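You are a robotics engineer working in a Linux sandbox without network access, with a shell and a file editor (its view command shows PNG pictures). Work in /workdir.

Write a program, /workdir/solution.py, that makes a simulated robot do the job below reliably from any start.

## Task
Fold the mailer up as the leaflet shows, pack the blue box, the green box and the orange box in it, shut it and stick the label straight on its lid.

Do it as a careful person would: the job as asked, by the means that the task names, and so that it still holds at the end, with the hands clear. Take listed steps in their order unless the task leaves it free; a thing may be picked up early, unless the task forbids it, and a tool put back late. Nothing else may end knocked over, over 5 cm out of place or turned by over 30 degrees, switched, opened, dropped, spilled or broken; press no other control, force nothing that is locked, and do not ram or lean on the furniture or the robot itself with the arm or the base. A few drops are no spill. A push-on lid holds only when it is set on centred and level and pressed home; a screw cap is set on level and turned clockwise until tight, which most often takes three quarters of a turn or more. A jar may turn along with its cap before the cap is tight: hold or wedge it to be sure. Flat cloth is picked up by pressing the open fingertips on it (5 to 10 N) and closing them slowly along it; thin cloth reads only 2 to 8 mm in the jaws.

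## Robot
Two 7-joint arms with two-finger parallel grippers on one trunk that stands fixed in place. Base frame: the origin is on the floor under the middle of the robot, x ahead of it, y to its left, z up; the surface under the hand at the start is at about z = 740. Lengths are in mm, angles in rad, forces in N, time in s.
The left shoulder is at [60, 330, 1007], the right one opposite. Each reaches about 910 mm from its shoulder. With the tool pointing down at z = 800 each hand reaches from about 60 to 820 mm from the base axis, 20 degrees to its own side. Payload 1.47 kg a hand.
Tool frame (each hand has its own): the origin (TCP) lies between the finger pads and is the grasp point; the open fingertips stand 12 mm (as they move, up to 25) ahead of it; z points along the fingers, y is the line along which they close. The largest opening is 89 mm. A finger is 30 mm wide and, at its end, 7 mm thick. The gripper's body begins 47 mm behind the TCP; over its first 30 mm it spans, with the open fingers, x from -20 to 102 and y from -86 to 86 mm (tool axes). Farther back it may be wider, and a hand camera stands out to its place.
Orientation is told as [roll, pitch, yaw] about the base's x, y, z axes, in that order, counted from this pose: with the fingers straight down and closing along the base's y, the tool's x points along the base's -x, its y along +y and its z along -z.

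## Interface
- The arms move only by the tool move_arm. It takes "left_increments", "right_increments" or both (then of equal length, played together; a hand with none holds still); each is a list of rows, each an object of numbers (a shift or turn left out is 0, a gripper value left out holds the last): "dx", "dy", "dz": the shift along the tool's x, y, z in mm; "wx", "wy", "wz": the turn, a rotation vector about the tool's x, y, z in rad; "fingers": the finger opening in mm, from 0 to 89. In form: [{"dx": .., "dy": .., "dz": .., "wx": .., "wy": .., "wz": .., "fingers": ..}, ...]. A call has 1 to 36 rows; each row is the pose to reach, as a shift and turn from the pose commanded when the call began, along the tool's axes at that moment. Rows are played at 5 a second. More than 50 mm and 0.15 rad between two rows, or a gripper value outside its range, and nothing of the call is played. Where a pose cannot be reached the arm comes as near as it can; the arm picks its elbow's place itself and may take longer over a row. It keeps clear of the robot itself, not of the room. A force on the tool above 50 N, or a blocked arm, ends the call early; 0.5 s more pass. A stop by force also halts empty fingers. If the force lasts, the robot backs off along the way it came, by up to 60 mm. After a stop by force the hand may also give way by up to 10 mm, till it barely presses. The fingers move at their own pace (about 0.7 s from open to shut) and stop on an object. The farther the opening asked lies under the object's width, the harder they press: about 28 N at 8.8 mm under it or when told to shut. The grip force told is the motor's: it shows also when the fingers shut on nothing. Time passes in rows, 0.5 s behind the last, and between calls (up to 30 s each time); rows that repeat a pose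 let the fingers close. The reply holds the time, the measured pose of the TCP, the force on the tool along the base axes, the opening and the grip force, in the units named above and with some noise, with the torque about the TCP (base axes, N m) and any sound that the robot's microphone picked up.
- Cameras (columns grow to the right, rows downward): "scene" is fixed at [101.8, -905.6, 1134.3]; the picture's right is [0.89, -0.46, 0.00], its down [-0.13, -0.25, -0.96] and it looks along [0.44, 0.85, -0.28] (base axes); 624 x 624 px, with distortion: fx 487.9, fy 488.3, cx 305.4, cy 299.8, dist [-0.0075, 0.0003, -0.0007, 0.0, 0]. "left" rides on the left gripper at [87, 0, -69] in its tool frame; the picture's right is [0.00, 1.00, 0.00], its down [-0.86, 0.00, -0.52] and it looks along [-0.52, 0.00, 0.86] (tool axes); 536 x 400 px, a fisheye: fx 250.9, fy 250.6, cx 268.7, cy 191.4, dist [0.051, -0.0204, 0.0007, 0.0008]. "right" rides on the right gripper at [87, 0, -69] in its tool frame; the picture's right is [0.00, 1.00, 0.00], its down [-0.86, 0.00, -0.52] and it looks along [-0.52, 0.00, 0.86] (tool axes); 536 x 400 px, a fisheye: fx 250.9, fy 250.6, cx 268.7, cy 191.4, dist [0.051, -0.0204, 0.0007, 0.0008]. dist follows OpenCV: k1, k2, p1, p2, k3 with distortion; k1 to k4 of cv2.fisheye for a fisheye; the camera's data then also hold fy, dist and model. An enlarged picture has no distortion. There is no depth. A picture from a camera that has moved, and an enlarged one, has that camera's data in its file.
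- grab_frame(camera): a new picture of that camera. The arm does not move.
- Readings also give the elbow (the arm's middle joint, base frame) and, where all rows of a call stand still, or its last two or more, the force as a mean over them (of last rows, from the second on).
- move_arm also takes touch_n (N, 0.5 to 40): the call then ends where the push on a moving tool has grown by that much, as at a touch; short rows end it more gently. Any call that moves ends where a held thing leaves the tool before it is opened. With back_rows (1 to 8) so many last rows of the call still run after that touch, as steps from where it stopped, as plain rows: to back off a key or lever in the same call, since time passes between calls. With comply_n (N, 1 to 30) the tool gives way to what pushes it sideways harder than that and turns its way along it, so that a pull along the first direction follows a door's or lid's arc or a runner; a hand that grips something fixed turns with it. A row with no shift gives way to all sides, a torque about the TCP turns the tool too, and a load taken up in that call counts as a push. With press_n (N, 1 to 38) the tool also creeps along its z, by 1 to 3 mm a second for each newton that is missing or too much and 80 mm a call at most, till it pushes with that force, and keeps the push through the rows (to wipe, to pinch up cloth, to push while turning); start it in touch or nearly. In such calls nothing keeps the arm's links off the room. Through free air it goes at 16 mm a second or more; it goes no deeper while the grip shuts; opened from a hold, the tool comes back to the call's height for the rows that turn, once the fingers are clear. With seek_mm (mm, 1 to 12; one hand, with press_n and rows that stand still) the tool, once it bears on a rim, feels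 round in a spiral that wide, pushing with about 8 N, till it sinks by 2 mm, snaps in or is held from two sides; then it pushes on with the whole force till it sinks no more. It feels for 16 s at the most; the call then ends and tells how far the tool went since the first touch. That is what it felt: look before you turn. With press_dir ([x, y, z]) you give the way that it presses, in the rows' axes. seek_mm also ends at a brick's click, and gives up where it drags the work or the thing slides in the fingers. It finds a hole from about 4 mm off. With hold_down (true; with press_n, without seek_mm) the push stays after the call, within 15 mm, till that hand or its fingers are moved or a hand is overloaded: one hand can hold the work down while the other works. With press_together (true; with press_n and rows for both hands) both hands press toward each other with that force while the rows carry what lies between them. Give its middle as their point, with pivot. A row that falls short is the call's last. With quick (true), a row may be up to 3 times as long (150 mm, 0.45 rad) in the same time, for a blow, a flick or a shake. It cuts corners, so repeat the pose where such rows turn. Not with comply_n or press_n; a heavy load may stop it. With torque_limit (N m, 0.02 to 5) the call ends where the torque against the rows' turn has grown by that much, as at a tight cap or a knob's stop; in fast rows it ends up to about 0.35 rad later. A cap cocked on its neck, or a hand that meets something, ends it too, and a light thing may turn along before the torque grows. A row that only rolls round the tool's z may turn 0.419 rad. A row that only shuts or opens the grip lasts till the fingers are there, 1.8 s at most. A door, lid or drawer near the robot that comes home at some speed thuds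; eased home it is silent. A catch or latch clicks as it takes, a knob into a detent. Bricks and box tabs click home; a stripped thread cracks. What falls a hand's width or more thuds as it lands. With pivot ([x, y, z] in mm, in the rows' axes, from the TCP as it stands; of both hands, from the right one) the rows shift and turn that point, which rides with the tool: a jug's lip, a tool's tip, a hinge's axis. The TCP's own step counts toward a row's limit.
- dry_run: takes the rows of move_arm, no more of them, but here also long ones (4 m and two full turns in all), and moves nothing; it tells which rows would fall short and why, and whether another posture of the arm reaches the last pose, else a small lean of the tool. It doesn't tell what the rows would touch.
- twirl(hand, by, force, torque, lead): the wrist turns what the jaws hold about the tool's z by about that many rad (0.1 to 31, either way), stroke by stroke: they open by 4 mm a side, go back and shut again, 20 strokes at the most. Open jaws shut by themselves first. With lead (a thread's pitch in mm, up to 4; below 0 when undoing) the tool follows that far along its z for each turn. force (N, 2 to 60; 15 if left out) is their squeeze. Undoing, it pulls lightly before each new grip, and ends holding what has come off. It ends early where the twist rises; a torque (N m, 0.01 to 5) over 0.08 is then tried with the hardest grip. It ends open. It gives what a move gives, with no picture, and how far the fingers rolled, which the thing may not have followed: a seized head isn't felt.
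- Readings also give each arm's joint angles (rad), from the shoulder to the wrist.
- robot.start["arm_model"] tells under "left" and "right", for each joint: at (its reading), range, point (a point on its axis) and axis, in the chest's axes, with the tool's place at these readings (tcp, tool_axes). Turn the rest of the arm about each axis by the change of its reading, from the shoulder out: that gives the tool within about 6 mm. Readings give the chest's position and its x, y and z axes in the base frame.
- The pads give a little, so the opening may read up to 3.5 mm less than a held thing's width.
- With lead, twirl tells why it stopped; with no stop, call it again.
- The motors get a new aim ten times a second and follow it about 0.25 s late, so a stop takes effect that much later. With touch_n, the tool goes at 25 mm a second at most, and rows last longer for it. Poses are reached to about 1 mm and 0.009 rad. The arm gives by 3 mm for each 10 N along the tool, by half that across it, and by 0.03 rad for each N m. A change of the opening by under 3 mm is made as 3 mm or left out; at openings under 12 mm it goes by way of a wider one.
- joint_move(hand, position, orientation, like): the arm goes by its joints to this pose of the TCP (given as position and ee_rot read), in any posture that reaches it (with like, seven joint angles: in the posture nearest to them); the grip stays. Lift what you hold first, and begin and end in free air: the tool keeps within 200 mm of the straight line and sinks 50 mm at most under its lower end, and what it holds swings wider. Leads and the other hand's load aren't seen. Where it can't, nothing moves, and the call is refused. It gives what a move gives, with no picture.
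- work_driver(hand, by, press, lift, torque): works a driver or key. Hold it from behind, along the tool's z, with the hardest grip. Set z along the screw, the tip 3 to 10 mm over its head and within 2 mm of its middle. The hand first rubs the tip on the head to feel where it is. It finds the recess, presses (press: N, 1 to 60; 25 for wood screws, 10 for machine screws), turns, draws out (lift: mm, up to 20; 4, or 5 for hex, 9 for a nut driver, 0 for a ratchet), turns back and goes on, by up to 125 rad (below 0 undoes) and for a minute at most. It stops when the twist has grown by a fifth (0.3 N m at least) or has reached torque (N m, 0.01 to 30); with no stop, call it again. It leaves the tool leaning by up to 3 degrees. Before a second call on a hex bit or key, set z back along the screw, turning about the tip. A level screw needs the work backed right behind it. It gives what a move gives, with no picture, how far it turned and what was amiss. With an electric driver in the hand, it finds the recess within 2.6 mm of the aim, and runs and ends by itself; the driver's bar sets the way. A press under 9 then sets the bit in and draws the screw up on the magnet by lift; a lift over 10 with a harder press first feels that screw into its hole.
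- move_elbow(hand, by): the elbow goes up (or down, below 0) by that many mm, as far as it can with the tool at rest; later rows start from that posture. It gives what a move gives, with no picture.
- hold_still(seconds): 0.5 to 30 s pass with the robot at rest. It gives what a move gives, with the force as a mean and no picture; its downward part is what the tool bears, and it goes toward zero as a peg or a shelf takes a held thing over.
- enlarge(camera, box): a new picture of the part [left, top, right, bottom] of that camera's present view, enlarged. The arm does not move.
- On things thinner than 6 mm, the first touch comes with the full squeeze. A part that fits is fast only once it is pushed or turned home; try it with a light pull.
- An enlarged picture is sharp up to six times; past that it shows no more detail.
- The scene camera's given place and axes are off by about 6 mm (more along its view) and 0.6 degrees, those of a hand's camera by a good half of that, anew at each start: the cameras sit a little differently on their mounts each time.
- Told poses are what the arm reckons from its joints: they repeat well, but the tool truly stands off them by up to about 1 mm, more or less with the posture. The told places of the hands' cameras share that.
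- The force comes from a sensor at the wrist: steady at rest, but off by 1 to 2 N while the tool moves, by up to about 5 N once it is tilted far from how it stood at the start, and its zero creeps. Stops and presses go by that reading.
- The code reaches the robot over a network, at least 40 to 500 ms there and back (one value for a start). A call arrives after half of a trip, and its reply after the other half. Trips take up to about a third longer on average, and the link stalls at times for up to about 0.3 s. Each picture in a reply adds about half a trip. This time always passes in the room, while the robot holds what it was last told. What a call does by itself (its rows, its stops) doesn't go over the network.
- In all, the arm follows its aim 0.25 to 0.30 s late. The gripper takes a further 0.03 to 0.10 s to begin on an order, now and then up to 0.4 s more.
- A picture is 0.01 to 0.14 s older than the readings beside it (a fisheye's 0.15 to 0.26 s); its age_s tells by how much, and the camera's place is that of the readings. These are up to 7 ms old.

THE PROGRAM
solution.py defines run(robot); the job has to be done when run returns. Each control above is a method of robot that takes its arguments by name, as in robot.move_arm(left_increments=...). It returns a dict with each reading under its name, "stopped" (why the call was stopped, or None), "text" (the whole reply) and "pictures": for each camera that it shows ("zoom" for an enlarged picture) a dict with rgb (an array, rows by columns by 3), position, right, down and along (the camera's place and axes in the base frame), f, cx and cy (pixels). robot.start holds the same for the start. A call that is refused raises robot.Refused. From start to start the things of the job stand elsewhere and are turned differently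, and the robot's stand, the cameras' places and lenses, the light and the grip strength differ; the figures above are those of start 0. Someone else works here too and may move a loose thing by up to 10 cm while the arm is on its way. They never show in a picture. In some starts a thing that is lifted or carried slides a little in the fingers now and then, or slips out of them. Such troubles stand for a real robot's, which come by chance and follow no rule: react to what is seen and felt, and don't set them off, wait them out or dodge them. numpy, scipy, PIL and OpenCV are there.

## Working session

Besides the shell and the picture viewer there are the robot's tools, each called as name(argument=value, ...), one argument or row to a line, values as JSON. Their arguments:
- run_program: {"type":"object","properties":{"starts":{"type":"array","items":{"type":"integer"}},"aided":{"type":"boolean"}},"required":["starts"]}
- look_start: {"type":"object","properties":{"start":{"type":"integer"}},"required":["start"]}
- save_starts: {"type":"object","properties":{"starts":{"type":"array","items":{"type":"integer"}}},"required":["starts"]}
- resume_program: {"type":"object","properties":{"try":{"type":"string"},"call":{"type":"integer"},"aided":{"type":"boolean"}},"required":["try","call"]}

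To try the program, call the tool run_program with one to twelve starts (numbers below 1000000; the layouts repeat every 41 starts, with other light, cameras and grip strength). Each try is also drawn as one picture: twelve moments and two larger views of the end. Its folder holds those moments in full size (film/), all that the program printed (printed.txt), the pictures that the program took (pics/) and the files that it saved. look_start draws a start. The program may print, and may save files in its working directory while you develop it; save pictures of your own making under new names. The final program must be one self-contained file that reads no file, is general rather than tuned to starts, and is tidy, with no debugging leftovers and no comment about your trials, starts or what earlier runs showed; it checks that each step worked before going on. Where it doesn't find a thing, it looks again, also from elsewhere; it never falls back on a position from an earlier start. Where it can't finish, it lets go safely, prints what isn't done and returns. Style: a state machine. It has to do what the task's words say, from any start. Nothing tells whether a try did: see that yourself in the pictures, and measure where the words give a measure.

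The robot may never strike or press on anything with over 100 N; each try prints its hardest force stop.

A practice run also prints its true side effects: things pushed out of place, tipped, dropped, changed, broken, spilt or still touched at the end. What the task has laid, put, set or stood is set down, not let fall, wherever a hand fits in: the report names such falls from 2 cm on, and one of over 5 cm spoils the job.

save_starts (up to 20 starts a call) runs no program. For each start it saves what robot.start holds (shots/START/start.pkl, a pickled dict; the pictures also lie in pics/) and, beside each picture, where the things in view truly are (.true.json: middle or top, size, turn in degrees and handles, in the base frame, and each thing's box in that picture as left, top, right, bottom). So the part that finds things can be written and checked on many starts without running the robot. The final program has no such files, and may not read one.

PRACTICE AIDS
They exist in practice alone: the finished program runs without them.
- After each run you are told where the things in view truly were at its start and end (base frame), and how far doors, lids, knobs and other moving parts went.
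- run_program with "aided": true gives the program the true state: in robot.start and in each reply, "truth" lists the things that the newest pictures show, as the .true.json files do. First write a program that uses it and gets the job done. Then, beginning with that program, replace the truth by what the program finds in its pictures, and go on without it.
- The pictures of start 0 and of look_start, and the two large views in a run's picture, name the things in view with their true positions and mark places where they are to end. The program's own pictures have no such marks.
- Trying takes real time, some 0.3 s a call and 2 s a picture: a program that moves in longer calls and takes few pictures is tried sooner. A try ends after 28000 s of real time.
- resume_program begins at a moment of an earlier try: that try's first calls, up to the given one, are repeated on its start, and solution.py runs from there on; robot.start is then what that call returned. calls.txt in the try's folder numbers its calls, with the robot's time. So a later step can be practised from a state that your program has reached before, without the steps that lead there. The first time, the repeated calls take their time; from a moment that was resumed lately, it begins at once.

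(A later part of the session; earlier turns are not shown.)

```bash
cd /workdir; for f in dev/s2.py dev/s3.py dev/s4.py dev/e14.py dev/e15.py dev/s5.py dev/s6.py dev/e16.py; do echo "#### $f"; cat $f; done
```

```text
#### dev/s2.py
def press(b,h,q,n,pull=(0,0,0)):
    b.go(h,up(q,5)); q=b.at(h)
    b.go(h,*[q]*3,*[shift(q,A(*pull)*k/3) for k in (1,2,3,3)],press_n=n,press_dir=(0,0,-1),hold_down=True); b.show(h,'hold')
def unpress(b,h,d=60):
    q=b.at(h); b.go(h,up(q,18),step=9); b.cmd[h]=(b.pos(h),b.rot(h),q[2]); b.k[h]=0; b.by(h,(0,0,d))
HAND={1:'right',-1:'left'}
class Flap:
    def __init__(s,o,az,L,cam,G=70): s.o=A(*o,0); s.az=az; s.u=A(cos(az),sin(az),0); s.L=L; s.cam=cam; s.G=G; s.z=0
    def d(s,th): return s.u*cos(th)+A(0,0,sin(th))
    def n(s,th): return s.u*sin(th)-A(0,0,cos(th))
    def pad(s,th,tilt,pre,g=None,off=0): return P(s.o+s.d(th)*(s.L-pre)+A(0,0,s.z)+s.n(th)*off,tilted(s.az,tilt,s.cam),s.G if g is None else g,s.u)
    def tipat(s,th,T,D=14,pre=0):
        R=tilted(s.az,T,s.cam); ax=R[:,2]; inw=-(s.u*cos(T)-A(0,0,sin(T))); E=s.o+A(0,0,1.5)+s.d(th)*s.L+s.n(th)*1.5
        if th+T<90: return P(E+D*ax-inw*(11.5-pre),R,0)
        return poke(E-s.d(th)*D,s.n(th),R)
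    def held(s,th,depth,g=0): return jaw(P(s.o+s.d(th)*(s.L-depth)+A(0,0,1.5),tilted(s.az,90-th,s.cam),0),g)
def nick(b,h,f,pre,top=58,tilt=14):
    f.z=0; f.z=b.table(h,f.pad(0,3.5,-6))-0.5
    T=lambda th:np.interp(th,(0,top),(3.5,tilt)); Q=lambda th:np.interp(th,(0,24,60),(pre,pre,min(pre-1,6)))
    b.go(h,*[f.pad(0,3.5,p) for p in (-6,-2,2,(2+pre)/2,pre,pre)],*[f.pad(th,T(th),Q(th)) for th in (*range(3,25,3),*range(30,top,6),top)],step=8); b.show(h,'nick')
    b.go(h,f.pad(top-10,tilt,3),f.pad(top-20,tilt,-10),up(f.pad(top-20,tilt,-12),22))
def push(b,h,f,to,T=26,rest=None,D=21):
    t0=np.degrees(np.arcsin(19/f.L)); q=shift(f.tipat(t0,T,14),f.u*10)
    b.go(h,up(q,45),up(q,45),up(q,45),q)
    b.go(h,*[f.tipat(t,T,np.interp(t,(t0,t0+30),(14,D)),np.interp(t+T,(45,75),(3,0))) for t in (*np.arange(t0,to,8),to,to)],step=12); b.show(h,'over')
    r=0.56*to-14 if rest is None else rest
    b.go(h,*[f.tipat(t,T,D) for t in np.linspace(to,r-8,6)]); b.show(h,'back'); b.go(h,up(shift(f.tipat(r-8,T,D),f.u*8),60))
#### dev/s3.py
def away(b,s,z=170): h=HAND[s]; q=b.at(h); b.go(h,(A(q[0][0],q[0][1],max(z,q[0][2])),q[1],q[2]),(A(230*s,q[0][1],max(z,q[0][2])),q[1],q[2]))
def backear(b,s,to=170):
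    w,o=HAND[s],HAND[-s]; f=Flap((90*s,81),90-90*s,47.5,90)
    b.jump(w,up(f.pad(0,3.5,-6),150),f.pad(0,3.5,-6),f.tipat(30,26),f.tipat(165,26))
    q=mir(P((-10,34,8),aim(90,-25,0),0),s); b.jump(o,up(q,150),q); press(b,o,q,26,(4*s,0,0))
    nick(b,w,f,6); b.zoom((60*s,81,20),120); push(b,w,f,to); b.zoom((60*s,81,20),120)
def fgrip(s,th,g=0,lean=15): return mir(fwall(th,-40,25,-lean,0,g),s)
def frontwall(b,s,to=143):
    w,o=HAND[s],HAND[-s]; f=Flap((40*s,-51.5),-90,71,90+90*s)
    b.by(w,(60*s,-60,60)); b.jump(w,up(f.pad(0,3.5,-6),150),f.pad(0,3.5,-6),f.tipat(20,20),f.tipat(143,20),fgrip(-s,90))
    q=b.at(o); b.go(o,*[shift(q,(0,-3*k,0)) for k in (1,2,3,3)],press_n=26,press_dir=(0,0,-1),hold_down=True); b.show(o,'hold')
    nick(b,w,f,10); b.zoom((0,0,40),170); push(b,w,f,to,20,85); b.zoom((0,0,40),170)
def holdfront(b,s,jump=True):
    h=HAND[s]; q=fgrip(-s,83,40)
    if jump: b.jump(h,up(q,130),q)
    b.go(h,up(q,60),q); b.grip(h,0); b.go(h,up(fgrip(-s,86),-2)); b.show(h,'front')
def letfront(b,s): h=HAND[s]; b.go(h,fgrip(-s,83)); b.grip(h,30); b.go(h,back(b.at(h),50))
def frontear(b,s,to=170,z=32):
    w=HAND[s]; R=aim(90); F=np.array([(x,y,0) for x in (-16,16) for y in (-6,6)]+[(x,y,0) for x in (-8.5,8.5) for y in (-11.5,11.5)])
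    def orbit(al,r=34,off=1.5):
        d=A(cos(al),sin(al),0); n=A(sin(al),-cos(al),0)
        return mir(P(A(90,-51.5,z)+r*d+n*(off-(F@R.T@n).min()),R,0),s)
    b.jump(w,up(orbit(0,off=20),150),orbit(0),orbit(90),orbit(165)); b.go(w,orbit(0,off=20))
    b.go(w,*[orbit(a) for a in (*range(0,to,10),*[to]*10)]); b.show(w,'ear'); b.zoom((60*s,-20,40),120)
    b.go(w,*[orbit(a,off=3) for a in range(to-15,60,-15)],up(orbit(70,off=5),70)); b.zoom((60*s,-20,40),120)
def backwall(b,s):
    w,o=HAND[s],HAND[-s]; f=Flap((30*s,222.1),90,64,90+90*s)
    def path(ph,g=0): return Flap((30*s,51.5+170.6*cos(ph)),90,64+170.6*sin(ph),90+90*s).held(90,25,g)
    b.jump(w,up(f.pad(0,3.5,-6),150),f.pad(0,3.5,-6),f.tipat(20,8),path(0),path(45),path(90))
    q=mir(P((-35,150,12),aim(0,-25,-20),0),s); q2=mir(P((-25,0,12),aim(0,-5,-20),0),s); b.jump(o,up(q,160),q,q2); press(b,o,q,26,(0,8,0))
    nick(b,w,f,10,tilt=6); b.zoom((0,170,40),170); push(b,w,f,115,8); b.zoom((0,170,40),170)
    q=shift(path(0,56),(0,14,0)); b.go(w,up(q,50),up(q,50),q,jaw(q,35),path(0,12),path(0),path(0),path(0)); b.show(w,'tuck')
    unpress(b,o,110); b.go(o,up(q2,110)); press(b,o,q2,14)
    b.go(w,*[path(p) for p in np.linspace(0,92,24)]); b.show(w,92); b.zoom((0,40,90),210)
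    unpress(b,o,110); b.by(o,(-70*s,-30,30))
    q=hold2(s,30); b.jump(o,up(q,130),q); b.go(o,q); b.zoom((-50*s,0,60),150); b.grip(o,0); b.show(o,'ears'); b.zoom((-50*s,0,60),150)
    b.grip(w,50); b.go(w,shift(b.at(w),(0,-15,55)),shift(b.at(w),(170*s,-30,55))); b.zoom((0,40,90),210)
def hold2(s,g=0): return mir(jaw(P((-90,4,22),aim(90,0,-15),0),g),s)
def inner(t2,r,off=1.5):
    a=t2/2; n=A(cos(t2),0,sin(t2))
    return A(93.2-6.7*sin(a),0,72.6+6.7*cos(a))+r*A(-sin(t2),0,cos(t2))+off*n,n
def side(b,s,Y=0,L=-15):
    w,o=HAND[s],HAND[-s]; q=b.at(o)
    roll=lambda a:mir(about(mir(q,s),Ry(-a),(-93.2,0,0)),s)
    def strip(t,r=134): n=A(sin(t),0,-cos(t)); return mir(P(A(93.2+r*cos(t),Y,1.5+r*sin(t))+np.interp(t,(10,55),(16,6))*n,aim(90,35,L*t/80),0),s)
    def top(t2): p,n=inner(t2,48); return mir(poke(p+A(0,Y,0),n,aim(90,np.interp(t2,(0,90),(35,0)),L)),s)
    t0=mir(P((255,Y,28),aim(90,35),0),s); b.jump(w,up(t0,150),t0,strip(50),strip(80),top(85),hold2(-s)); b.go(w,t0)
    b.go(o,*[roll(a) for a in (3,6,9,11,11)]); b.show(o,'rolled'); b.zoom((120*s,0,40),170)
    b.go(w,mir(P((229,Y,26),aim(90,35),0),s),step=8); b.show(w,'under')
    b.go(o,*[roll(a) for a in (8,5,2,0)],up(q,-2)); b.show(o,'down'); b.zoom((120*s,0,40),170)
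    b.go(w,*[strip(t) for t in range(20,61,4)]); b.show(w,'60'); b.show(o); b.zoom((70*s,0,60),150)
    b.go(w,*[strip(t) for t in range(64,81,4)],*[top(t) for t in range(0,86,10)],top(85)); b.show(w,'t85'); b.zoom((70*s,0,60),150)
    def two(x,z,xo=97): return mir(P((x,Y+4,z),aim(90,0,L),xo-x,(-1,0,0)),s)
    p=mir(b.at(w),s); p=p[0]+p[1][:,2]*tip(0)
    b.go(w,*[two(p[0],p[2],p[0]+g) for g in (10,20,30,40,50,60,60)])
    b.go(w,*[two(p[0],z,p[0]+60) for z in (78,72,66)],*[two(x,z) for x,z in ((42,58),(45,50),(50,42))]); b.show(w,'in'); b.zoom((70*s,0,60),150)
    b.go(w,*[two(x,z) for x,z in ((55,36),(60,32),(65,30),(70,28))],*[two(x,28,96) for x in (75,80,84,84)]); b.show(w,'x84'); b.zoom((70*s,0,60),150)
    q=mir(jaw(P((90,Y+4,27),aim(90,0,L),0),0),s); b.go(w,*[q]*3); b.show(w,'pinch'); b.zoom((70*s,0,60),150)
    b.go(w,*[up(q,-d) for d in (2,4,6,6)]); b.show(w,'push'); b.go(w,q); b.zoom((70*s,0,60),150)
#### dev/s4.py
def tpath(s,ph,g=0): return Flap((30*s,51.5+170.6*cos(ph)),90,64+170.6*sin(ph),90+90*s).held(90,25,g)
def egrip(s,th,g=0,y=29,z=26,L=26): return about(mir(jaw(P((90,y,z),aim(90,0,-L),0),g),s),Rx(th-90),(0,51.5,1.5))
def roll2(b,s,Y=18,L=-26):
    w,o=HAND[s],HAND[-s]; q=b.at(o)
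    roll=lambda a:mir(about(mir(q,s),Ry(-a),(-93.2,0,0)),s)
    def strip(t,r=134): n=A(sin(t),0,-cos(t)); return mir(P(A(93.2+r*cos(t),Y,1.5+r*sin(t))+np.interp(t,(10,55),(16,6))*n,aim(90,35,L*t/80),0),s)
    def top(t2): p,n=inner(t2,48); return mir(poke(p+A(0,np.interp(t2,(0,60),(Y,-8)),0),n,aim(90,np.interp(t2,(0,90),(35,0)),L)),s)
    def two(x,z,xo=97): return mir(P((x,np.interp(z,(35,70),(Y+4,-4)),z),aim(90,0,L),xo-x,(-1,0,0)),s)
    t0=mir(P((255,Y,28),aim(90,35),0),s); b.jump(w,up(t0,150),t0,strip(50),strip(80),top(85),two(84,14)); b.go(w,t0)
    b.go(o,*[roll(a) for a in (3,6,9,11,11)])
    b.go(w,mir(P((229,Y,26),aim(90,35),0),s),step=8)
    b.go(o,*[roll(a) for a in (8,5,2,0)],up(q,-2)); b.show(o,'down')
    b.go(w,*[strip(t) for t in range(20,81,4)],*[top(t) for t in range(0,86,10)],top(85)); b.show(w,'t85'); b.zoom((70*s,0,60),150)
    p=mir(b.at(w),s); p=p[0]+p[1][:,2]*tip(0)
    b.go(w,*[two(p[0],p[2],p[0]+g) for g in (10,20,30,40,50,60,60)],*[two(p[0],z,p[0]+60) for z in (78,72,66)],*[two(x,z) for x,z in ((42,58),(45,50),(50,42))]); b.show(w,'in'); b.zoom((70*s,0,60),150)
    b.go(w,*[two(x,z) for x,z in ((55,36),(60,32),(65,30),(70,28))],*[two(x,28,96) for x in (75,80,84,85,85)]); b.show(w,'x85'); b.zoom((70*s,0,60),150)
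    b.go(w,two(85,11,96),step=2,touch_n=14); b.show(w,'palm'); b.zoom((70*s,0,60),150)
    q=mir(jaw(P((90,Y+4,24),aim(90,0,L),0),0),s); b.go(w,jaw(q,12),q,q,q,up(q,-2)); b.show(w,'pinch'); b.zoom((70*s,0,60),150)
#### dev/e14.py
def tuck(b,s):
    w,o=HAND[s],HAND[-s]; f=Flap((30*s,222.1),90,64,90+90*s)
    b.jump(w,up(f.pad(0,3.5,-6),150),f.pad(0,3.5,-6),f.tipat(20,8),tpath(s,0),tpath(s,45),tpath(s,90))
    q=mir(P((-45,165,8),aim(180,-16,-15),0),s); b.jump(o,up(q,160),q); press(b,o,q,26,(0,4,0))
    nick(b,w,f,10,tilt=6); b.zoom((0,170,40),170); push(b,w,f,120,8); unpress(b,o,130); away(b,-s); b.zoom((0,170,40),170)
def tpath(s,ph,g=0): return Flap((30*s,51.5+170.6*cos(ph)),90,64+170.6*sin(ph),90+90*s).held(90,25,g)
def raiseback(b,s):
    w,o=HAND[s],HAND[-s]
    b.go(o,up(fgrip(s,91),-3)); b.show(o,'91')
    q=shift(tpath(s,0,66),(0,14,-4)); b.go(w,up(q,60),up(q,60),q,jaw(q,50),jaw(shift(q,(0,-7,2)),30),tpath(s,0,12),*[tpath(s,0)]*3); b.show(w,'tuck')
    b.go(w,*[tpath(s,p) for p in np.linspace(0,24,7)]); b.show(w,24); b.show(o); b.zoom((0,90,60),210)
    b.go(w,*[tpath(s,p) for p in np.linspace(28,91,17)]); b.show(w,91); b.show(o); b.zoom((0,40,90),210)
    letfront(b,-s); b.by(o,(-70*s,-30,30))
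    q=hold2(s,36); b.jump(o,up(q,130),q); b.go(o,q); b.zoom((-50*s,0,60),150); b.grip(o,0); b.show(o,'ears'); b.zoom((-50*s,0,60),150)
    b.grip(w,40); b.go(w,shift(b.at(w),(0,0,50)),shift(b.at(w),(170*s,-30,55))); b.zoom((0,40,90),210)
def run(robot):
    b=B(robot,96); b.frame((459,66),-86)
    holdfront(b,1); b.frame((400,95),-88); b.go('right',up(fgrip(-1,86),1),step=15); letfront(b,1); away(b,1); b.grab('scene'); b.frame()
    tuck(b,-1); b.frame(); holdfront(b,1); raiseback(b,-1); b.frame(); side(b,-1)
    b.grip('right',30); b.go('right',back(b.at('right'),70)); away(b,1); b.zoom((0,0,60),170)
    side(b,1)
    b.grip('left',30); b.grip('right',30); b.go('left',back(b.at('left'),70)); b.go('right',back(b.at('right'),70)); away(b,1); away(b,-1); b.zoom((0,0,90),170)
#### dev/e15.py
def run(robot):
    b=B(robot,138); b.frame((402,91),-87)
    for h in ('left','right'): b.cmd[h]=jaw(b.cmd[h],0)
    s=-1; w='left'
    bent=lambda a:about(tpath(s,90),Rx(-a),(0,51.5,172.1)); b.go(w,*[bent(a) for a in range(0,36,5)],*[bent(35)]*20); b.zoom((0,60,120),200); b.go(w,*[bent(a) for a in range(30,0,-6)],*[tpath(s,p) for p in np.linspace(88,47,10)]); b.grip(w,30); b.go(w,shift(b.at(w),(0,-10,45)),shift(b.at(w),(-160,-130,45))); b.zoom((0,60,100),250)
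    th=b.truth['mailer back wall']['now']; b.frame()
    q=egrip(s,th,36); b.jump(w,back(q,90),q,egrip(s,92)); b.go(w,q); b.grip(w,0); b.show(w,'ear')
    b.go(w,*[egrip(s,t) for t in np.linspace(th,91,12)],up(egrip(s,91),-1)); b.show(w,'up'); b.zoom((0,0,80),200)
    b.go('right',fgrip(-1,86)); b.grip('right',24); b.go('right',back(b.at('right'),45)); away(b,1); b.zoom((0,0,80),200); b.frame()
    roll2(b,1)
    b.grip('left',30); b.go('left',back(b.at('left'),80)); away(b,-1); b.zoom((0,0,60),170); b.frame()
    roll2(b,-1)
    b.grip('left',30); b.grip('right',30); b.go('left',back(b.at('left'),80)); b.go('right',back(b.at('right'),80)); away(b,1); away(b,-1); b.zoom((0,0,90),170)
#### dev/s5.py
def wallgrip(s,g=0,z=24,Y=16): return mir(jaw(P((90,Y,z),aim(90,0,-26),0),g),s)
def roll3(b,s,Y=12,L=-26):
    w,o=HAND[s],HAND[-s]; q=b.at(o)
    roll=lambda a:mir(about(mir(q,s),Ry(-a),(-93.2,0,0)),s)
    def strip(t,r=134): n=A(sin(t),0,-cos(t)); return mir(P(A(93.2+r*cos(t),Y,1.5+r*sin(t))+np.interp(t,(10,55),(16,6))*n,aim(90,35,L*t/80),0),s)
    def top(t2): p,n=inner(t2,48); return mir(poke(p+A(0,Y,0),n,aim(90,np.interp(t2,(0,90),(35,0)),L)),s)
    def two(x,z,xo=97): return mir(P((x,Y+4,z),aim(90,0,L),xo-x,(-1,0,0)),s)
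    t0=mir(P((255,Y,28),aim(90,35),0),s); b.jump(w,up(t0,150),t0,strip(50),strip(80),top(85),two(84,14)); b.go(w,t0)
    b.go(o,*[roll(a) for a in (3,6,9,11,11)])
    b.go(w,mir(P((229,Y,26),aim(90,35),0),s),step=8)
    b.go(o,*[roll(a) for a in (8,5,2,0)],up(q,-2)); b.show(o,'down')
    b.go(w,*[strip(t) for t in range(20,81,4)],*[top(t) for t in range(0,86,10)],top(85)); b.show(w,'t85'); b.zoom((70*s,0,60),150)
    p=mir(b.at(w),s); p=p[0]+p[1][:,2]*tip(0)
    b.go(w,*[two(p[0],p[2],p[0]+g) for g in (10,20,30,40,50,60,60)],*[two(p[0],z,p[0]+60) for z in (78,72,66)],*[two(x,z) for x,z in ((42,58),(45,50),(50,42))],*[two(x,z) for x,z in ((55,36),(60,32),(65,30),(70,28))],*[two(x,28,96) for x in (75,80,84,85,85)],*[wallgrip(s,0,27)]*4); b.show(w,'pinch'); b.zoom((70*s,0,60),150)
    b.grip(w,14); b.go(w,*[b.at(w)]*7,press_n=20,press_dir=(0,0,-1)); b.show(w,'palm'); b.zoom((70*s,0,60),150)
    sync(b,w,up(b.at(w),16))
def sync(b,h,q): b.go(h,q); b.cmd[h]=(b.pos(h),b.rot(h),q[2]); b.k[h]=0
#### dev/s6.py
FING=np.array([(sx*x,sy*y,-z) for sx in (1,-1) for sy in (1,-1) for x,y,z in [(12,6,0)]+[(16,6,z) for z in range(4,46)]+[(8.5,11.5,z) for z in range(5,46)]],float)
def touch(o,u,n,L,D,R,pre=0):
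    F=FING@R.T; F=F[F@u<=D]
    return P(A(*o)+u*(L-D)+n*(1.5-pre-(F@n).min()),R,0)
def wingR(beta,e=15): return tilted(-beta,90-e,-beta)
def wing(s,ph,pre=0,beta=30): return mir(touch((82,51.5,125),A(cos(ph),-sin(ph),0),A(sin(ph),cos(ph),0),61,18,wingR(beta),pre),s)
def tuckat(s,t,pre=0,X=35): return mir(touch((X,51.5,172),A(0,-sin(t),cos(t)),A(0,cos(t),sin(t)),64,16,aim(90,10,-np.interp(t,(30,150),(0,42))),pre),s)
def corner(s,g=0): return mir(jaw(P((90,-10,53),aim(90,0,-35),0),g),s)
def lidpt(a,s_,d=0): return A(0,51.5-s_*sin(a)-d*cos(a),72.4+s_*cos(a)-d*sin(a))
def wedge(s,a,g=48,tau=114,X=10):
    h=(180-tau)/2; depth=(g/2-1.5/cos(h))/np.tan(np.radians(h))
    q=P(A(X,51.5,172.1)+depth*A(0,-sin(h),-cos(h)),aim(180,0,h),g)
    return mir(about(q,Rx(a),(0,51.5,72.4)),s)
def holdcorner(b,s):
    h=HAND[s]; q=corner(s,30); b.jump(h,back(q,90),q); b.go(h,q); b.grip(h,0); b.go(h,up(corner(s),-5)); b.show(h,'corner')
def letcorner(b,s): h=HAND[s]; b.go(h,corner(s)); b.grip(h,26); b.go(h,back(b.at(h),70))
def foldtuck(b,s,t0=14):
    w=HAND[s]; b.jump(w,up(tuckat(s,t0,-12),40),tuckat(s,t0),tuckat(s,90),tuckat(s,170)); b.go(w,tuckat(s,t0,-12))
    b.go(w,*[tuckat(s,t) for t in range(t0,91,8)]); b.show(w,90); b.zoom((0,30,130),150)
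    b.go(w,*[tuckat(s,t) for t in range(98,171,8)],*[tuckat(s,170,8)]*25); b.show(w,170); b.zoom((0,30,130),150)
    b.go(w,*[tuckat(s,t) for t in range(162,80,-8)],up(tuckat(s,80,-10),60)); b.zoom((0,30,130),150)
def foldwing(b,s):
    w=HAND[s]; q=wing(s,0,-12); b.jump(w,shift(q,(90*s,0,60)),q,wing(s,90),wing(s,170)); b.go(w,shift(q,(40*s,0,0)),q)
    b.go(w,*[wing(s,t) for t in range(0,91,10)]); b.show(w,90); b.show(HAND[-s]); b.zoom((0,30,130),150)
    b.go(w,*[wing(s,t) for t in range(100,171,10)],*[wing(s,170,6)]*12); b.show(w,170); b.zoom((0,30,130),150)
    b.go(w,*[wing(s,t) for t in range(160,70,-10)],back(wing(s,80,-10),60)); b.zoom((0,30,130),150)
def rim(s): return mir(P((96,10,74),aim(90,28,0),0),s)
def lidpush(s,a,X=45,S=80,pre=0): return mir(poke(lidpt(a,S)+A(X,0,0)+A(0,cos(a),sin(a))*(1.5-pre),(0,cos(a),sin(a)),aim(90,25,0)),s)
def rim(s): return mir(P((96,10,74),aim(90,42,0),0),s)
def straddle(s,a,s1,l2,tau,X=25,extra=0):
    p1=lidpt(a,s1,-1.5); t=a+tau; p2=lidpt(a,99.7)+A(0,-sin(t),cos(t))*l2+A(0,cos(t),sin(t))*1.5
    d=p1-p2; g=np.linalg.norm(d); lean=np.degrees(np.arctan2(d[2],d[1]))
    return mir(P(p1+A(X,0,0),aim(180,0,-lean),g+extra,(0,1,0)),s)
def shutting(s,a,extra=0): return straddle(s,a,np.interp(a,(0,45),(78,65)),np.interp(a,(0,45),(58,40)),np.interp(a,(10,45),(92,114)),extra=extra)
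def rim(s,d=0): return mir(P((90.5,22,74-d),aim(90,55,0),30,(-1,0,0)),s)
def shutting(s,a,tau=114,extra=0,X=0): return straddle(s,a,np.interp(a,(0,45),(78,65)),np.interp(a,(0,45),(52,40)),tau,X,extra)
def onlid(s,a,g,lean,X=0): return mir(P(lidpt(a,65,-1.5)+A(X,0,0),aim(180,0,-lean),g,(0,1,0)),s)
def lidpress(s,a,pre=0): return mir(poke(lidpt(a,86,pre-1.5),(0,cos(a),sin(a)),aim(180,0,-8)),s)
def foldtuck(b,s,t0=6):
    w=HAND[s]; b.jump(w,up(tuckat(s,t0,-12),40),tuckat(s,t0),tuckat(s,90),tuckat(s,120)); b.go(w,tuckat(s,t0,-12))
    b.go(w,*[tuckat(s,t) for t in range(t0,121,8)],*[tuckat(s,118)]*3); b.show(w,118); b.zoom((0,30,130),150)
    b.go(w,*[tuckat(s,t) for t in range(110,40,-8)],up(tuckat(s,40,-10),60)); b.zoom((0,30,130),150)
#### dev/e16.py
def run(robot):
    b=B(robot,237); b.frame((490,28),-90); b.cmd['left']=up(corner(-1),-5); q=b.cmd['left']; b.cmd['left']=(b.c+b.Rm@q[0],b.Rm@q[1],0); b.grip('right',0)
    foldtuck(b,1); away(b,1,250)
    foldwing(b,1); b.by('right',(60,0,80)); letcorner(b,-1); away(b,-1); b.zoom((0,30,130),150); b.frame()
    holdcorner(b,1); b.grip('left',0)
    foldwing(b,-1); b.by('left',(-60,0,80)); b.frame((455,10),-90); b.go('right',corner(1),step=10); letcorner(b,1); b.zoom((0,30,130),150); b.frame()
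    b.go('right',back(rim(1),70),up(rim(1),20),up(rim(1),4)); b.go('right',rim(1,8),step=3); b.show('right','rim')
    W=lambda a,t=114,e=0:shutting(-1,a,t,e); q=shift(W(0,94,8),(0,4,0))
    b.jump('left',(q[0]+A(0,-10,80),aim(0),q[2]),q,W(62)); b.go('left',up(q,50),q,W(0,100),W(0,108),W(0)); b.show('left',0); b.zoom((0,0,120),150)
    for A_ in ((5,10,15,20,25,30),(35,40,45,50),(53,56,59,62)):
        b.go('left',*[W(a) for a in A_]); b.show('left',A_[-1]); b.show('right'); b.zoom((0,0,100),130)
    b.go('left',*[onlid(-1,*v) for v in ((62,55,28),(62,70,20),(66,70,17),(70,70,15),(75,70,13),(80,70,12),(84,70,12))]); b.show('left',84); b.zoom((0,0,100),130)
    b.by('left',(0,0,40)); b.go('right',up(rim(1),30),back(up(rim(1),30),60)); b.grip('left',0); b.zoom((0,0,100),130)
    b.go('left',up(lidpress(-1,80),15),*[lidpress(-1,a) for a in (80,84,88,92)],*[lidpress(-1,92,4)]*25); b.show('left',92); b.zoom((0,0,100),130)
    b.by('left',(0,0,80)); b.zoom((0,0,70),130); b.r.hold_still(seconds=20); b.zoom((0,0,70),130)
```

```bash
cd /workdir; cat dev/geo.py; cat dev/cam.py dev/truth.py dev/mont.py dev/last.sh; ls runs | tail -5; ls runs/052_start4; cat runs/052_start4/log.txt | tail -40
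```

```text
import numpy as np, cv2, re
src=open('/workdir/dev/lib1.py').read()
exec(re.sub(r"_log=.*\ndef print.*\n","",src))
EAR=[(90,54.3),(133.5,54.3),(137.5,58.3),(137.5,103.5),(112.5,118),(90,119.3)]
WING=[(82,125),(91,126),(100,129),(113,136),(126,148),(143,167),(143,193),(82,214)]
def rect(x0,x1,y0,y1): return [(x0,y0),(x1,y0),(x1,y1),(x0,y1)]
def fl(p,sx=1,sy=1): return [(sx*x,sy*y) for x,y in p]
T={'base':(None,None,None,rect(-93.2,93.2,-51.5,51.5)),
 'fw':('base',(0,-51.5),(-1,0),rect(-90,90,-122,-51.5)),'bw':('base',(0,51.5),(1,0),rect(-90,90,51.5,122.4)),
 'lid':('bw',(0,122.4),(1,0),rect(-82,82,122.4,222.1)),'tf':('lid',(0,222.1),(1,0),[(-78,222.1),(78,222.1),(78,270),(73,281),(62,286),(-62,286),(-73,281),(-78,270)])}
for n,s in (('r',1),('l',-1)):
    T[n+'fe']=('fw',(90*s,0),(0,-s),fl(EAR,s,-1)); T[n+'be']=('bw',(90*s,0),(0,-s),fl(EAR,s)); T[n+'lw']=('lid',(82*s,0),(0,-s),fl(WING,s))
    T[n+'ow']=('base',(93.2*s,0),(0,-s),fl(rect(93.2,164.3,-52.8,52.8),s)); T[n+'wt']=(n+'ow',(164.3*s,0),(0,-s),fl(rect(164.3,171,-48.7,48.7),s))
    T[n+'iw']=(n+'wt',(171*s,0),(0,-s),fl([(171,-48.7),(239.5,-45.8),(242.5,-9),(242.5,9),(239.5,45.8),(171,48.7)],s))
def panels(ang):
    F={}
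    for n,(par,pt,ax,poly) in T.items():
        if par is None: F[n]=(np.eye(3),np.zeros(3)); continue
        R,t=F[par]; Q=rv(A(*ax,0)*np.radians(ang.get(n,0))); c=A(*pt,1.5)
        F[n]=(R@Q,t+R@(c-Q@c))
    return F
def on(ang,n,x,y,z=1.5): R,t=panels(ang)[n]; return R@A(x,y,z)+t
def _box(x,y,z,s=4):
    g=[np.linspace(a,b,max(2,int(abs(b-a)/s)+2)) for a,b in (x,y,z)]
    P=np.stack(np.meshgrid(*g,indexing='ij'),-1); m=np.ones(P.shape[:3],bool); m[1:-1,1:-1,1:-1]=False
    return P[m]
def _bar(a,b,w,r,s=4):
    a,b=A(*a),A(*b); L=np.linalg.norm(b-a); u=(b-a)/L; B=_box((-w,w),(-r,r),(-r*.5,L+r*.5),s)
    return np.stack([B[:,0],a[0]+B[:,2]*u[0]+B[:,1]*u[1],a[1]+B[:,2]*u[1]-B[:,1]*u[0]],-1)
_c={}
def hand_local(g):
    g=round(g)
    if g in _c: return _c[g]
    t=tip(g); H={}; h=g/2
    d=np.arcsin((h-9)/55)-np.radians(40.2); el=A(35,-91)+A(49*np.cos(d)+18*np.sin(d),-49*np.sin(d)+18*np.cos(d))
    f=np.vstack([_box((-12,12),(h,h+6),(t-4,t),3),_box((-16,16),(h,h+6),(t-45,t-4),3),_box((-8.5,8.5),(h+6,h+11.5),(t-45,t-5),3)])
    k=np.vstack([_bar((h+11,t-46),(h+26,t-61),11,6),_bar((h+26,t-61),el,7,5),_bar(el,(35,-91),7,5),_bar((h+11,t-46),(20,-76),10,4)])
    m=A(1,-1,1); H['f+']=f; H['f-']=f*m; H['kn']=np.vstack([k,k*m])
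    b=_box((-1,1),(-1,1),(0,1),0.1); w=np.minimum(1,b[:,2]*2.2)
    H['body']=np.stack([b[:,0]*(20+14*w),b[:,1]*(48-8*b[:,2]**2),-47-93*b[:,2]],-1)
    a=np.linspace(0,2*np.pi,24)[:,None]; z=np.linspace(-140,-290,16)[None]
    H['wrist']=np.stack([42*np.cos(a)+0*z,42*np.sin(a)+0*z,z+0*a],-1).reshape(-1,3)
    H['box']=_box((-55,-32),(-17,17),(-115,-70),6)
    cb=_bar((32,-128),(92,-88),7,7,6)[:,[1,0,2]]
    H['cam']=np.vstack([_box((77,110),(-15,15),(-100,-60),6),cb])
    _c[g]=H; return H
def hand(q): return {k:q[0]+v@q[1].T for k,v in hand_local(q[2]).items()}
def pdist(P,poly):
    V=np.array(poly,float); E=np.roll(V,-1,0)-V; D=P[:,None]-V
    t=np.clip((D*E).sum(-1)/(E*E).sum(-1),0,1); d=np.linalg.norm(D-t[...,None]*E,axis=-1).min(1)
    cr=E[:,0]*D[...,1]-E[:,1]*D[...,0]; ins=(cr>=0).all(1)|(cr<=0).all(1)
    return np.where(ins,0,d)
def check(q,ang,other=None,lim=8,skip=()):
    H=hand(q); out=[]
    for n,(R,t) in panels(ang).items():
        for k,Pn in H.items():
            if n in skip or (n,k[0]) in skip: continue
            L=(Pn-t)@R; m=abs(L[:,2]-1.5)<lim+2
            if not m.any(): continue
            L=L[m]; d=np.hypot(pdist(L[:,:2],T[n][3]),np.maximum(abs(L[:,2]-1.5)-1.5,0)).min()
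            if d<lim: out.append('%s/%s %.0f'%(k,n,d))
    for k,Pn in H.items():
        if Pn[:,2].min()<lim: out.append('%s/table %.0f'%(k,Pn[:,2].min()))
    if other is not None:
        from scipy.spatial import cKDTree
        O=hand(other)
        best=min((cKDTree(v).query(w)[0].min(),k,j) for k,v in O.items() for j,w in H.items())
        if best[0]<30: out.append('%s/OTHER-%s %.0f'%(best[2],best[1],best[0]))
    return out
def draw(items,view=(30,35),s=1.1,size=380,cols=4,centre=(30,0,70),out='/workdir/dev/o.png'):
    ims=[]
    for qs,ang in items:
        for v in (view if isinstance(view,list) else [view]):
            az,el=v; d=A(sin(az)*cos(el),-cos(az)*cos(el),sin(el)); ex=A(cos(az),sin(az),0); ey=np.cross(d,ex)
            pr=lambda P:np.stack([size/2+s*(P-centre)@ex,size/2-s*(P-centre)@ey],-1)
            im=np.full((size,size,3),255,np.uint8); pts=[];col=[]
            for n,(R,t) in panels(ang).items():
                V=np.array(T[n][3],float); g=np.stack(np.meshgrid(*[np.arange(V[:,i].min(),V[:,i].max()+.1,1) for i in (0,1)]),-1).reshape(-1,2); g=g[pdist(g,V)==0]
                Pn=np.c_[g,np.full(len(g),1.5)]@R.T+t; pts.append(Pn); col.append(np.tile(A(90,150,200)*(.6+.4*abs(R[:,2]@A(.3,-.5,.8))),(len(g),1)))
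                for a,b in zip(V,np.roll(V,-1,0)):
                    e=np.c_[np.linspace(a,b,150),np.full(150,1.5)]@R.T+t+d; pts.append(e); col.append(np.zeros((150,3)))
            for i,q in enumerate(qs):
                for k,Pn in hand(q).items(): pts.append(Pn); col.append(np.tile({'f':(0,0,200),'k':(0,130,0),'c':(200,0,0)}.get(k[0],(150,150,150)),(len(Pn),1)))
            Pn=np.vstack(pts); C=np.vstack(col); o=np.argsort(Pn@d); u=pr(Pn[o]).astype(int); m=(u>=0).all(1)&(u<size-1).all(1); u=u[m]; C=C[o][m]
            u4=(u[:,None]+np.array([(0,0),(1,0),(0,1),(1,1)])).reshape(-1,2); im[u4[:,1],u4[:,0]]=np.repeat(C,4,0)
            ims.append(im)
    while len(ims)%cols: ims.append(ims[0]*0)
    cv2.imwrite(out,np.vstack([np.hstack(ims[i:i+cols]) for i in range(0,len(ims),cols)]))
from scipy.spatial import cKDTree
def cloud(ang,skip=()):
    out=[]
    for n,(R,t) in panels(ang).items():
        if n in skip: continue
        V=np.array(T[n][3],float); g=np.stack(np.meshgrid(*[np.arange(V[:,i].min(),V[:,i].max()+.1,3) for i in (0,1)]),-1).reshape(-1,2); g=g[pdist(g,V)==0]
        g=np.vstack([g]+[np.linspace(a,b,40) for a,b in zip(V,np.roll(V,-1,0))])
        out.append(np.c_[g,np.full(len(g),1.5)]@R.T+t)
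    return np.vstack(out)
def room(q,tree,parts=('kn','body','box','cam','wrist')):
    H=hand(q); Pn=np.vstack([H[k][::3] for k in parts])
    return min(tree.query(Pn,distance_upper_bound=31.5)[0].min()-1.5,Pn[:,2].min(),30)
import numpy as np, json, cv2
from PIL import Image
def load(path):
    c=json.load(open(path.replace('.png','.json'))); c['rgb']=np.array(Image.open(path).convert('RGB'))
    for k in ('position','right','down','along'): c[k]=np.array(c[k])
    return c
def project(c,P):
    d=np.asarray(P,float)-c['position']; x=d@c['right']; y=d@c['down']; z=d@c['along']
    m=c.get('model'); fy=c.get('fy',c['f'])
    if m=='fisheye':
        r=np.hypot(x,y)+1e-9; t=np.arctan2(r,z); k=c['dist']; t2=t*t
        td=t*(1+t2*(k[0]+t2*(k[1]+t2*(k[2]+t2*k[3]))))
        u,v=x*td/r,y*td/r
    else:
        u,v=x/z,y/z
        if m=='radial':
            k=c['dist']; r2=u*u+v*v; g=1+r2*(k[0]+r2*(k[1]+r2*k[4]))
            u,v=u*g+2*k[2]*u*v+k[3]*(r2+2*u*u), v*g+k[2]*(r2+2*v*v)+2*k[3]*u*v
    return np.stack([c['f']*u+c['cx'],fy*v+c['cy']],-1)
def ortho(c,o,ex,ey,xr,yr,s):
    xs=np.arange(xr[0],xr[1],s); ys=np.arange(yr[1],yr[0],-s)
    P=np.array(o)+xs[None,:,None]*np.array(ex)+ys[:,None,None]*np.array(ey)
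    uv=project(c,P).astype(np.float32)
    return cv2.remap(c['rgb'],uv[...,0],uv[...,1],cv2.INTER_CUBIC)
import json,glob,pickle
def truth(s):
    d={}
    for f in sorted(glob.glob(f'/workdir/shots/{s}/pics/*.true.json')):
        for t in json.load(open(f))['things']:
            t.pop('box',None)
            d[t['name']]=t
    return d
def start(s): return pickle.load(open(f'/workdir/shots/{s}/start.pkl','rb'))
import sys,glob
from PIL import Image, ImageDraw
def mont(files,out,cols=3,w=520):
    ims=[Image.open(f).convert('RGB') for f in files]
    h=max(int(i.size[1]*w/i.size[0]) for i in ims)
    M=Image.new('RGB',(w*min(cols,len(ims)),h*((len(ims)+cols-1)//cols)))
    for k,(i,f) in enumerate(zip(ims,files)):
        i=i.resize((w,int(i.size[1]*w/i.size[0])),Image.LANCZOS); ImageDraw.Draw(i).text((3,3),f.split('/')[-1][:-4],fill=(255,0,0)); M.paste(i,((k%cols)*w,(k//cols)*h))
    M.save(out)
if __name__=='__main__':
    # mont.py run pattern cols w [from:to]
    run=sorted(glob.glob('/workdir/runs/*'),key=lambda s:int(s.split('/')[-1].split('_')[0]))[-1] if sys.argv[1]=='-' else glob.glob(f'/workdir/runs/{sys.argv[1]}*')[0]
    fs=sorted(f for f in glob.glob(f'{run}/pics/*{sys.argv[2]}*.png') if '/000_' not in f)
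    if len(sys.argv)>5: fs=eval(f'fs[{sys.argv[5]}]') if ':' in sys.argv[5] else [fs[int(i)] for i in sys.argv[5].split(',')]
    print(run,len(fs)); mont(fs,'/workdir/dev/m.png',int(sys.argv[3]),int(sys.argv[4]))
#!/bin/bash
d=$(ls -d /workdir/runs/* | sort -V | tail -1); echo $d; cat $d/log.txt | cut -c1-${1:-220}
048_start4
049_start4
050_start4
051_start4
052_start4
calls.txt
film
film.png
log.txt
pics
printed.txt
solution.py
90 r #252 tip [88.8, 8.6, 125.0] err [-0.4, 0.1, -0.1] F [3.3, 0.6, 0.7] g 0.0
 l #252 tip [-90.4, -8.7, 52.1] err [-0.5, 0.9, 4.5] F [1.0, -1.7, 6.3] g 9.5
   @  #253 lfe=90 liw=86 low=90 lwt=94 rbe=90 rfe=90 riw=96 rlw=87 row=90 rwt=84 ([489.0, 27.0, 743.0], -91.0, 1)
170 r #254 tip [39.7, 41.8, 125.9] err [-0.4, 0.4, 0.8] F [1.6, -1.2, 0.5] g 0.0
   @  #255 lfe=90 liw=86 low=90 lwt=94 lid=-5 rbe=90 riw=96 rlw=166 rwt=84 tf=55 ([491.0, 27.0, 742.0], -90.0, 0)
   @  #257 bw=89 fw=90 lfe=90 liw=86 low=90 lwt=94 lid=-1 rlw=93 row=90 rwt=84 ([491.0, 27.0, 741.0], -90.0, 0)
   @  #263 lfe=90 liw=86 low=90 lwt=93 rfe=90 riw=96 rlw=93 row=90 rwt=84 ([490.0, 28.0, 741.0], -90.0, 0)
fly r 1.2 [0.7, -0.4, 0.1, 2.4, -0.6, 0.8, -2.0] [0.6, -0.1, 0.2, 2.6, -1.1, 0.4, -1.5]
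corner r #269 tip [90.1, -9.4, 52.1] err [0.1, 0.2, 4.5] F [2.5, -2.4, 11.1] g 9.5
fly l 0.9 [-0.9, 0.5, 0.6, 1.9, -1.8, -1.1, 0.8] [-0.8, 0.8, 0.5, 2.0, -1.8, -1.0, 0.5]
90 l #275 tip [-91.4, 8.8, 123.3] err [-2.2, 0.3, -1.6] F [2.0, 2.6, 0.8] g 0.0
 r #275 tip [89.6, -8.9, 52.1] err [-0.2, 0.6, 4.4] F [2.4, -1.5, 9.2] g 9.5
   @  #276 lfe=90 liw=87 llw=84 low=90 lwt=93 rbe=90 rfe=90 riw=96 rlw=93 row=90 rwt=84 ([489.0, 29.0, 743.0], -89.0, 1)
170 l #277 tip [-41.9, 41.3, 124.0] err [-1.8, -0.0, -0.9] F [3.3, 0.7, 0.6] g 0.0
   @  #278 liw=87 llw=166 lwt=92 lid=-4 rbe=90 rfe=90 riw=96 rlw=92 row=90 rwt=84 tf=55 ([491.0, 29.0, 743.0], -90.0, 1)
   @  #280 bw=89 fw=90 llw=93 lwt=92 lid=-1 rbe=90 rfe=90 riw=96 rlw=92 row=90 rwt=84 ([491.0, 29.0, 742.0], -90.0, 0)
   @  #286 bw=89 fw=90 llw=93 lid=-1 rbe=90 rfe=90 riw=97 rlw=92 row=90 rwt=83 tf=55 ([454.0, 10.0, 741.0], -90.0, 0)
rim r #288 tip [99.1, 22.6, 60.1] err [0.2, 0.6, 6.0] F [4.9, -4.1, 13.2] g 31.5
fly l 54.4 [-0.2, 1.4, 2.2, 1.5, -1.4, 2.2, -3.0] [-1.6, -1.5, 1.0, 1.6, 1.4, 2.1, 1.4]
0 l #292 tip [0.4, 29.4, 159.2] err [0.2, 0.8, 4.8] F [0.5, -1.0, 7.7] g 65.4
   @  #293 bw=90 llw=92 lwt=92 lid=-5 rbe=90 rfe=90 riw=97 rlw=92 row=90 rwt=83 tf=83 ([454.0, 10.0, 741.0], -90.0, 0)
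30 l #294 tip [0.3, -2.2, 145.3] err [0.1, 1.6, 12.7] F [-0.1, 0.2, 18.3] g 66.1
 r #294 tip [99.1, 22.8, 60.1] err [0.2, 0.8, 6.0] F [1.8, -0.8, 11.3] g 31.5
   @  #295 bw=91 llw=92 lwt=92 lid=14 rbe=90 rfe=90 riw=97 rlw=92 row=90 rwt=83 tf=81 ([454.0, 10.0, 741.0], -90.0, 0)
NOTE #296 left [10.6, -0.2, 24.3] [-0.5, 3.7, -0.1] [-1.019, -1.595, 1.307, 2.196, 1.471, 1.468, 1.487] ["left hand out of reach, approached as far as the arm can: row 3 (row 3: the arm would meet the robot's body; short by 6.0 mm and 0.035 rad)"]
50 l #296 tip [0.4, -9.6, 134.7] err [0.0, 0.0, 0.0] F [-0.1, -0.3, 18.6] g 66.9 left hand out of reach, approached as far as the a
 r #296 tip [99.2, 22.8, 60.2] err [0.3, 0.8, 6.1] F [1.8, -1.2, 11.4] g 31.2 left hand out of reach, approached as far as the a
   @  #297 fw=90 llw=92 lwt=92 lid=21 rbe=90 rfe=90 riw=97 rlw=92 row=90 rwt=83 tf=84 ([454.0, 10.0, 741.0], -90.0, 0)
NOTE #298 left [20.5, -0.2, 41.8] [-0.5, 15.7, -0.2] [-1.019, -1.595, 1.307, 2.196, 1.471, 1.468, 1.487] ["left hand out of reach, approached as far as the arm can: row 1 (row 1: the arm would meet the robot's body; short by 31.0 mm and 0.122 rad)"]
62 l #298 tip [0.4, -9.6, 134.7] err [0.0, 0.0, 0.0] F [0.1, -0.6, 18.6] g 66.9 left hand out of reach, approached as far as the a
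 r #298 tip [99.2, 22.9, 60.1] err [0.3, 0.9, 6.0] F [1.9, -1.3, 11.5] g 31.5 left hand out of reach, approached as far as the a
   @  #299 fw=90 llw=92 lwt=92 lid=21 rbe=90 rfe=90 riw=97 rlw=92 row=90 rwt=83 tf=84 ([454.0, 10.0, 741.0], -90.0, 0)
NOTE #300 left [35.2, -0.2, 61.4] [-0.5, -7.1, -0.1] [-1.019, -1.595, 1.307, 2.196, 1.471, 1.468, 1.487] ["left hand out of reach, approached as far as the arm can: row 1 (row 1: the arm would meet the robot's body; short by 24.0 mm and 0.07 rad)"]
84 l #300 tip [0.4, -9.6, 134.7] err [0.0, 0.0, 0.0] F [0.2, -0.3, 18.3] g 66.9 left hand out of reach, approached as far as the a
   @  #301 fw=90 llw=92 lwt=92 lid=21 rbe=90 rfe=90 riw=97 rlw=92 row=90 rwt=83 tf=84 ([454.0, 10.0, 741.0], -90.0, 0)
   @  #305 fw=90 llw=92 lwt=91 lid=30 rbe=90 rfe=90 riw=97 rlw=92 row=90 rwt=83 tf=-14 ([447.0, 10.0, 741.0], -90.0, 0)
92 l #306 tip [0.8, -37.1, 72.5] err [0.7, -2.0, 5.3] F [-1.6, -2.7, 29.3] g 3.0
   @  #307 fw=90 lfe=90 liw=88 llw=92 lwt=91 lid=90 rfe=90 riw=97 rlw=92 rwt=82 tf=-84 ([466.0, 9.0, 741.0], -90.0, 0)
   @  #309 fw=90 llw=92 lwt=91 lid=51 rbe=90 rfe=90 riw=97 rlw=92 row=90 rwt=82 tf=-46 ([446.0, 11.0, 742.0], -90.0, 0)
   @  #310 fw=90 llw=92 lwt=91 lid=51 rbe=90 rfe=90 riw=97 rlw=92 row=90 rwt=82 tf=-46 ([446.0, 11.0, 742.0], -90.0, 0)
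```

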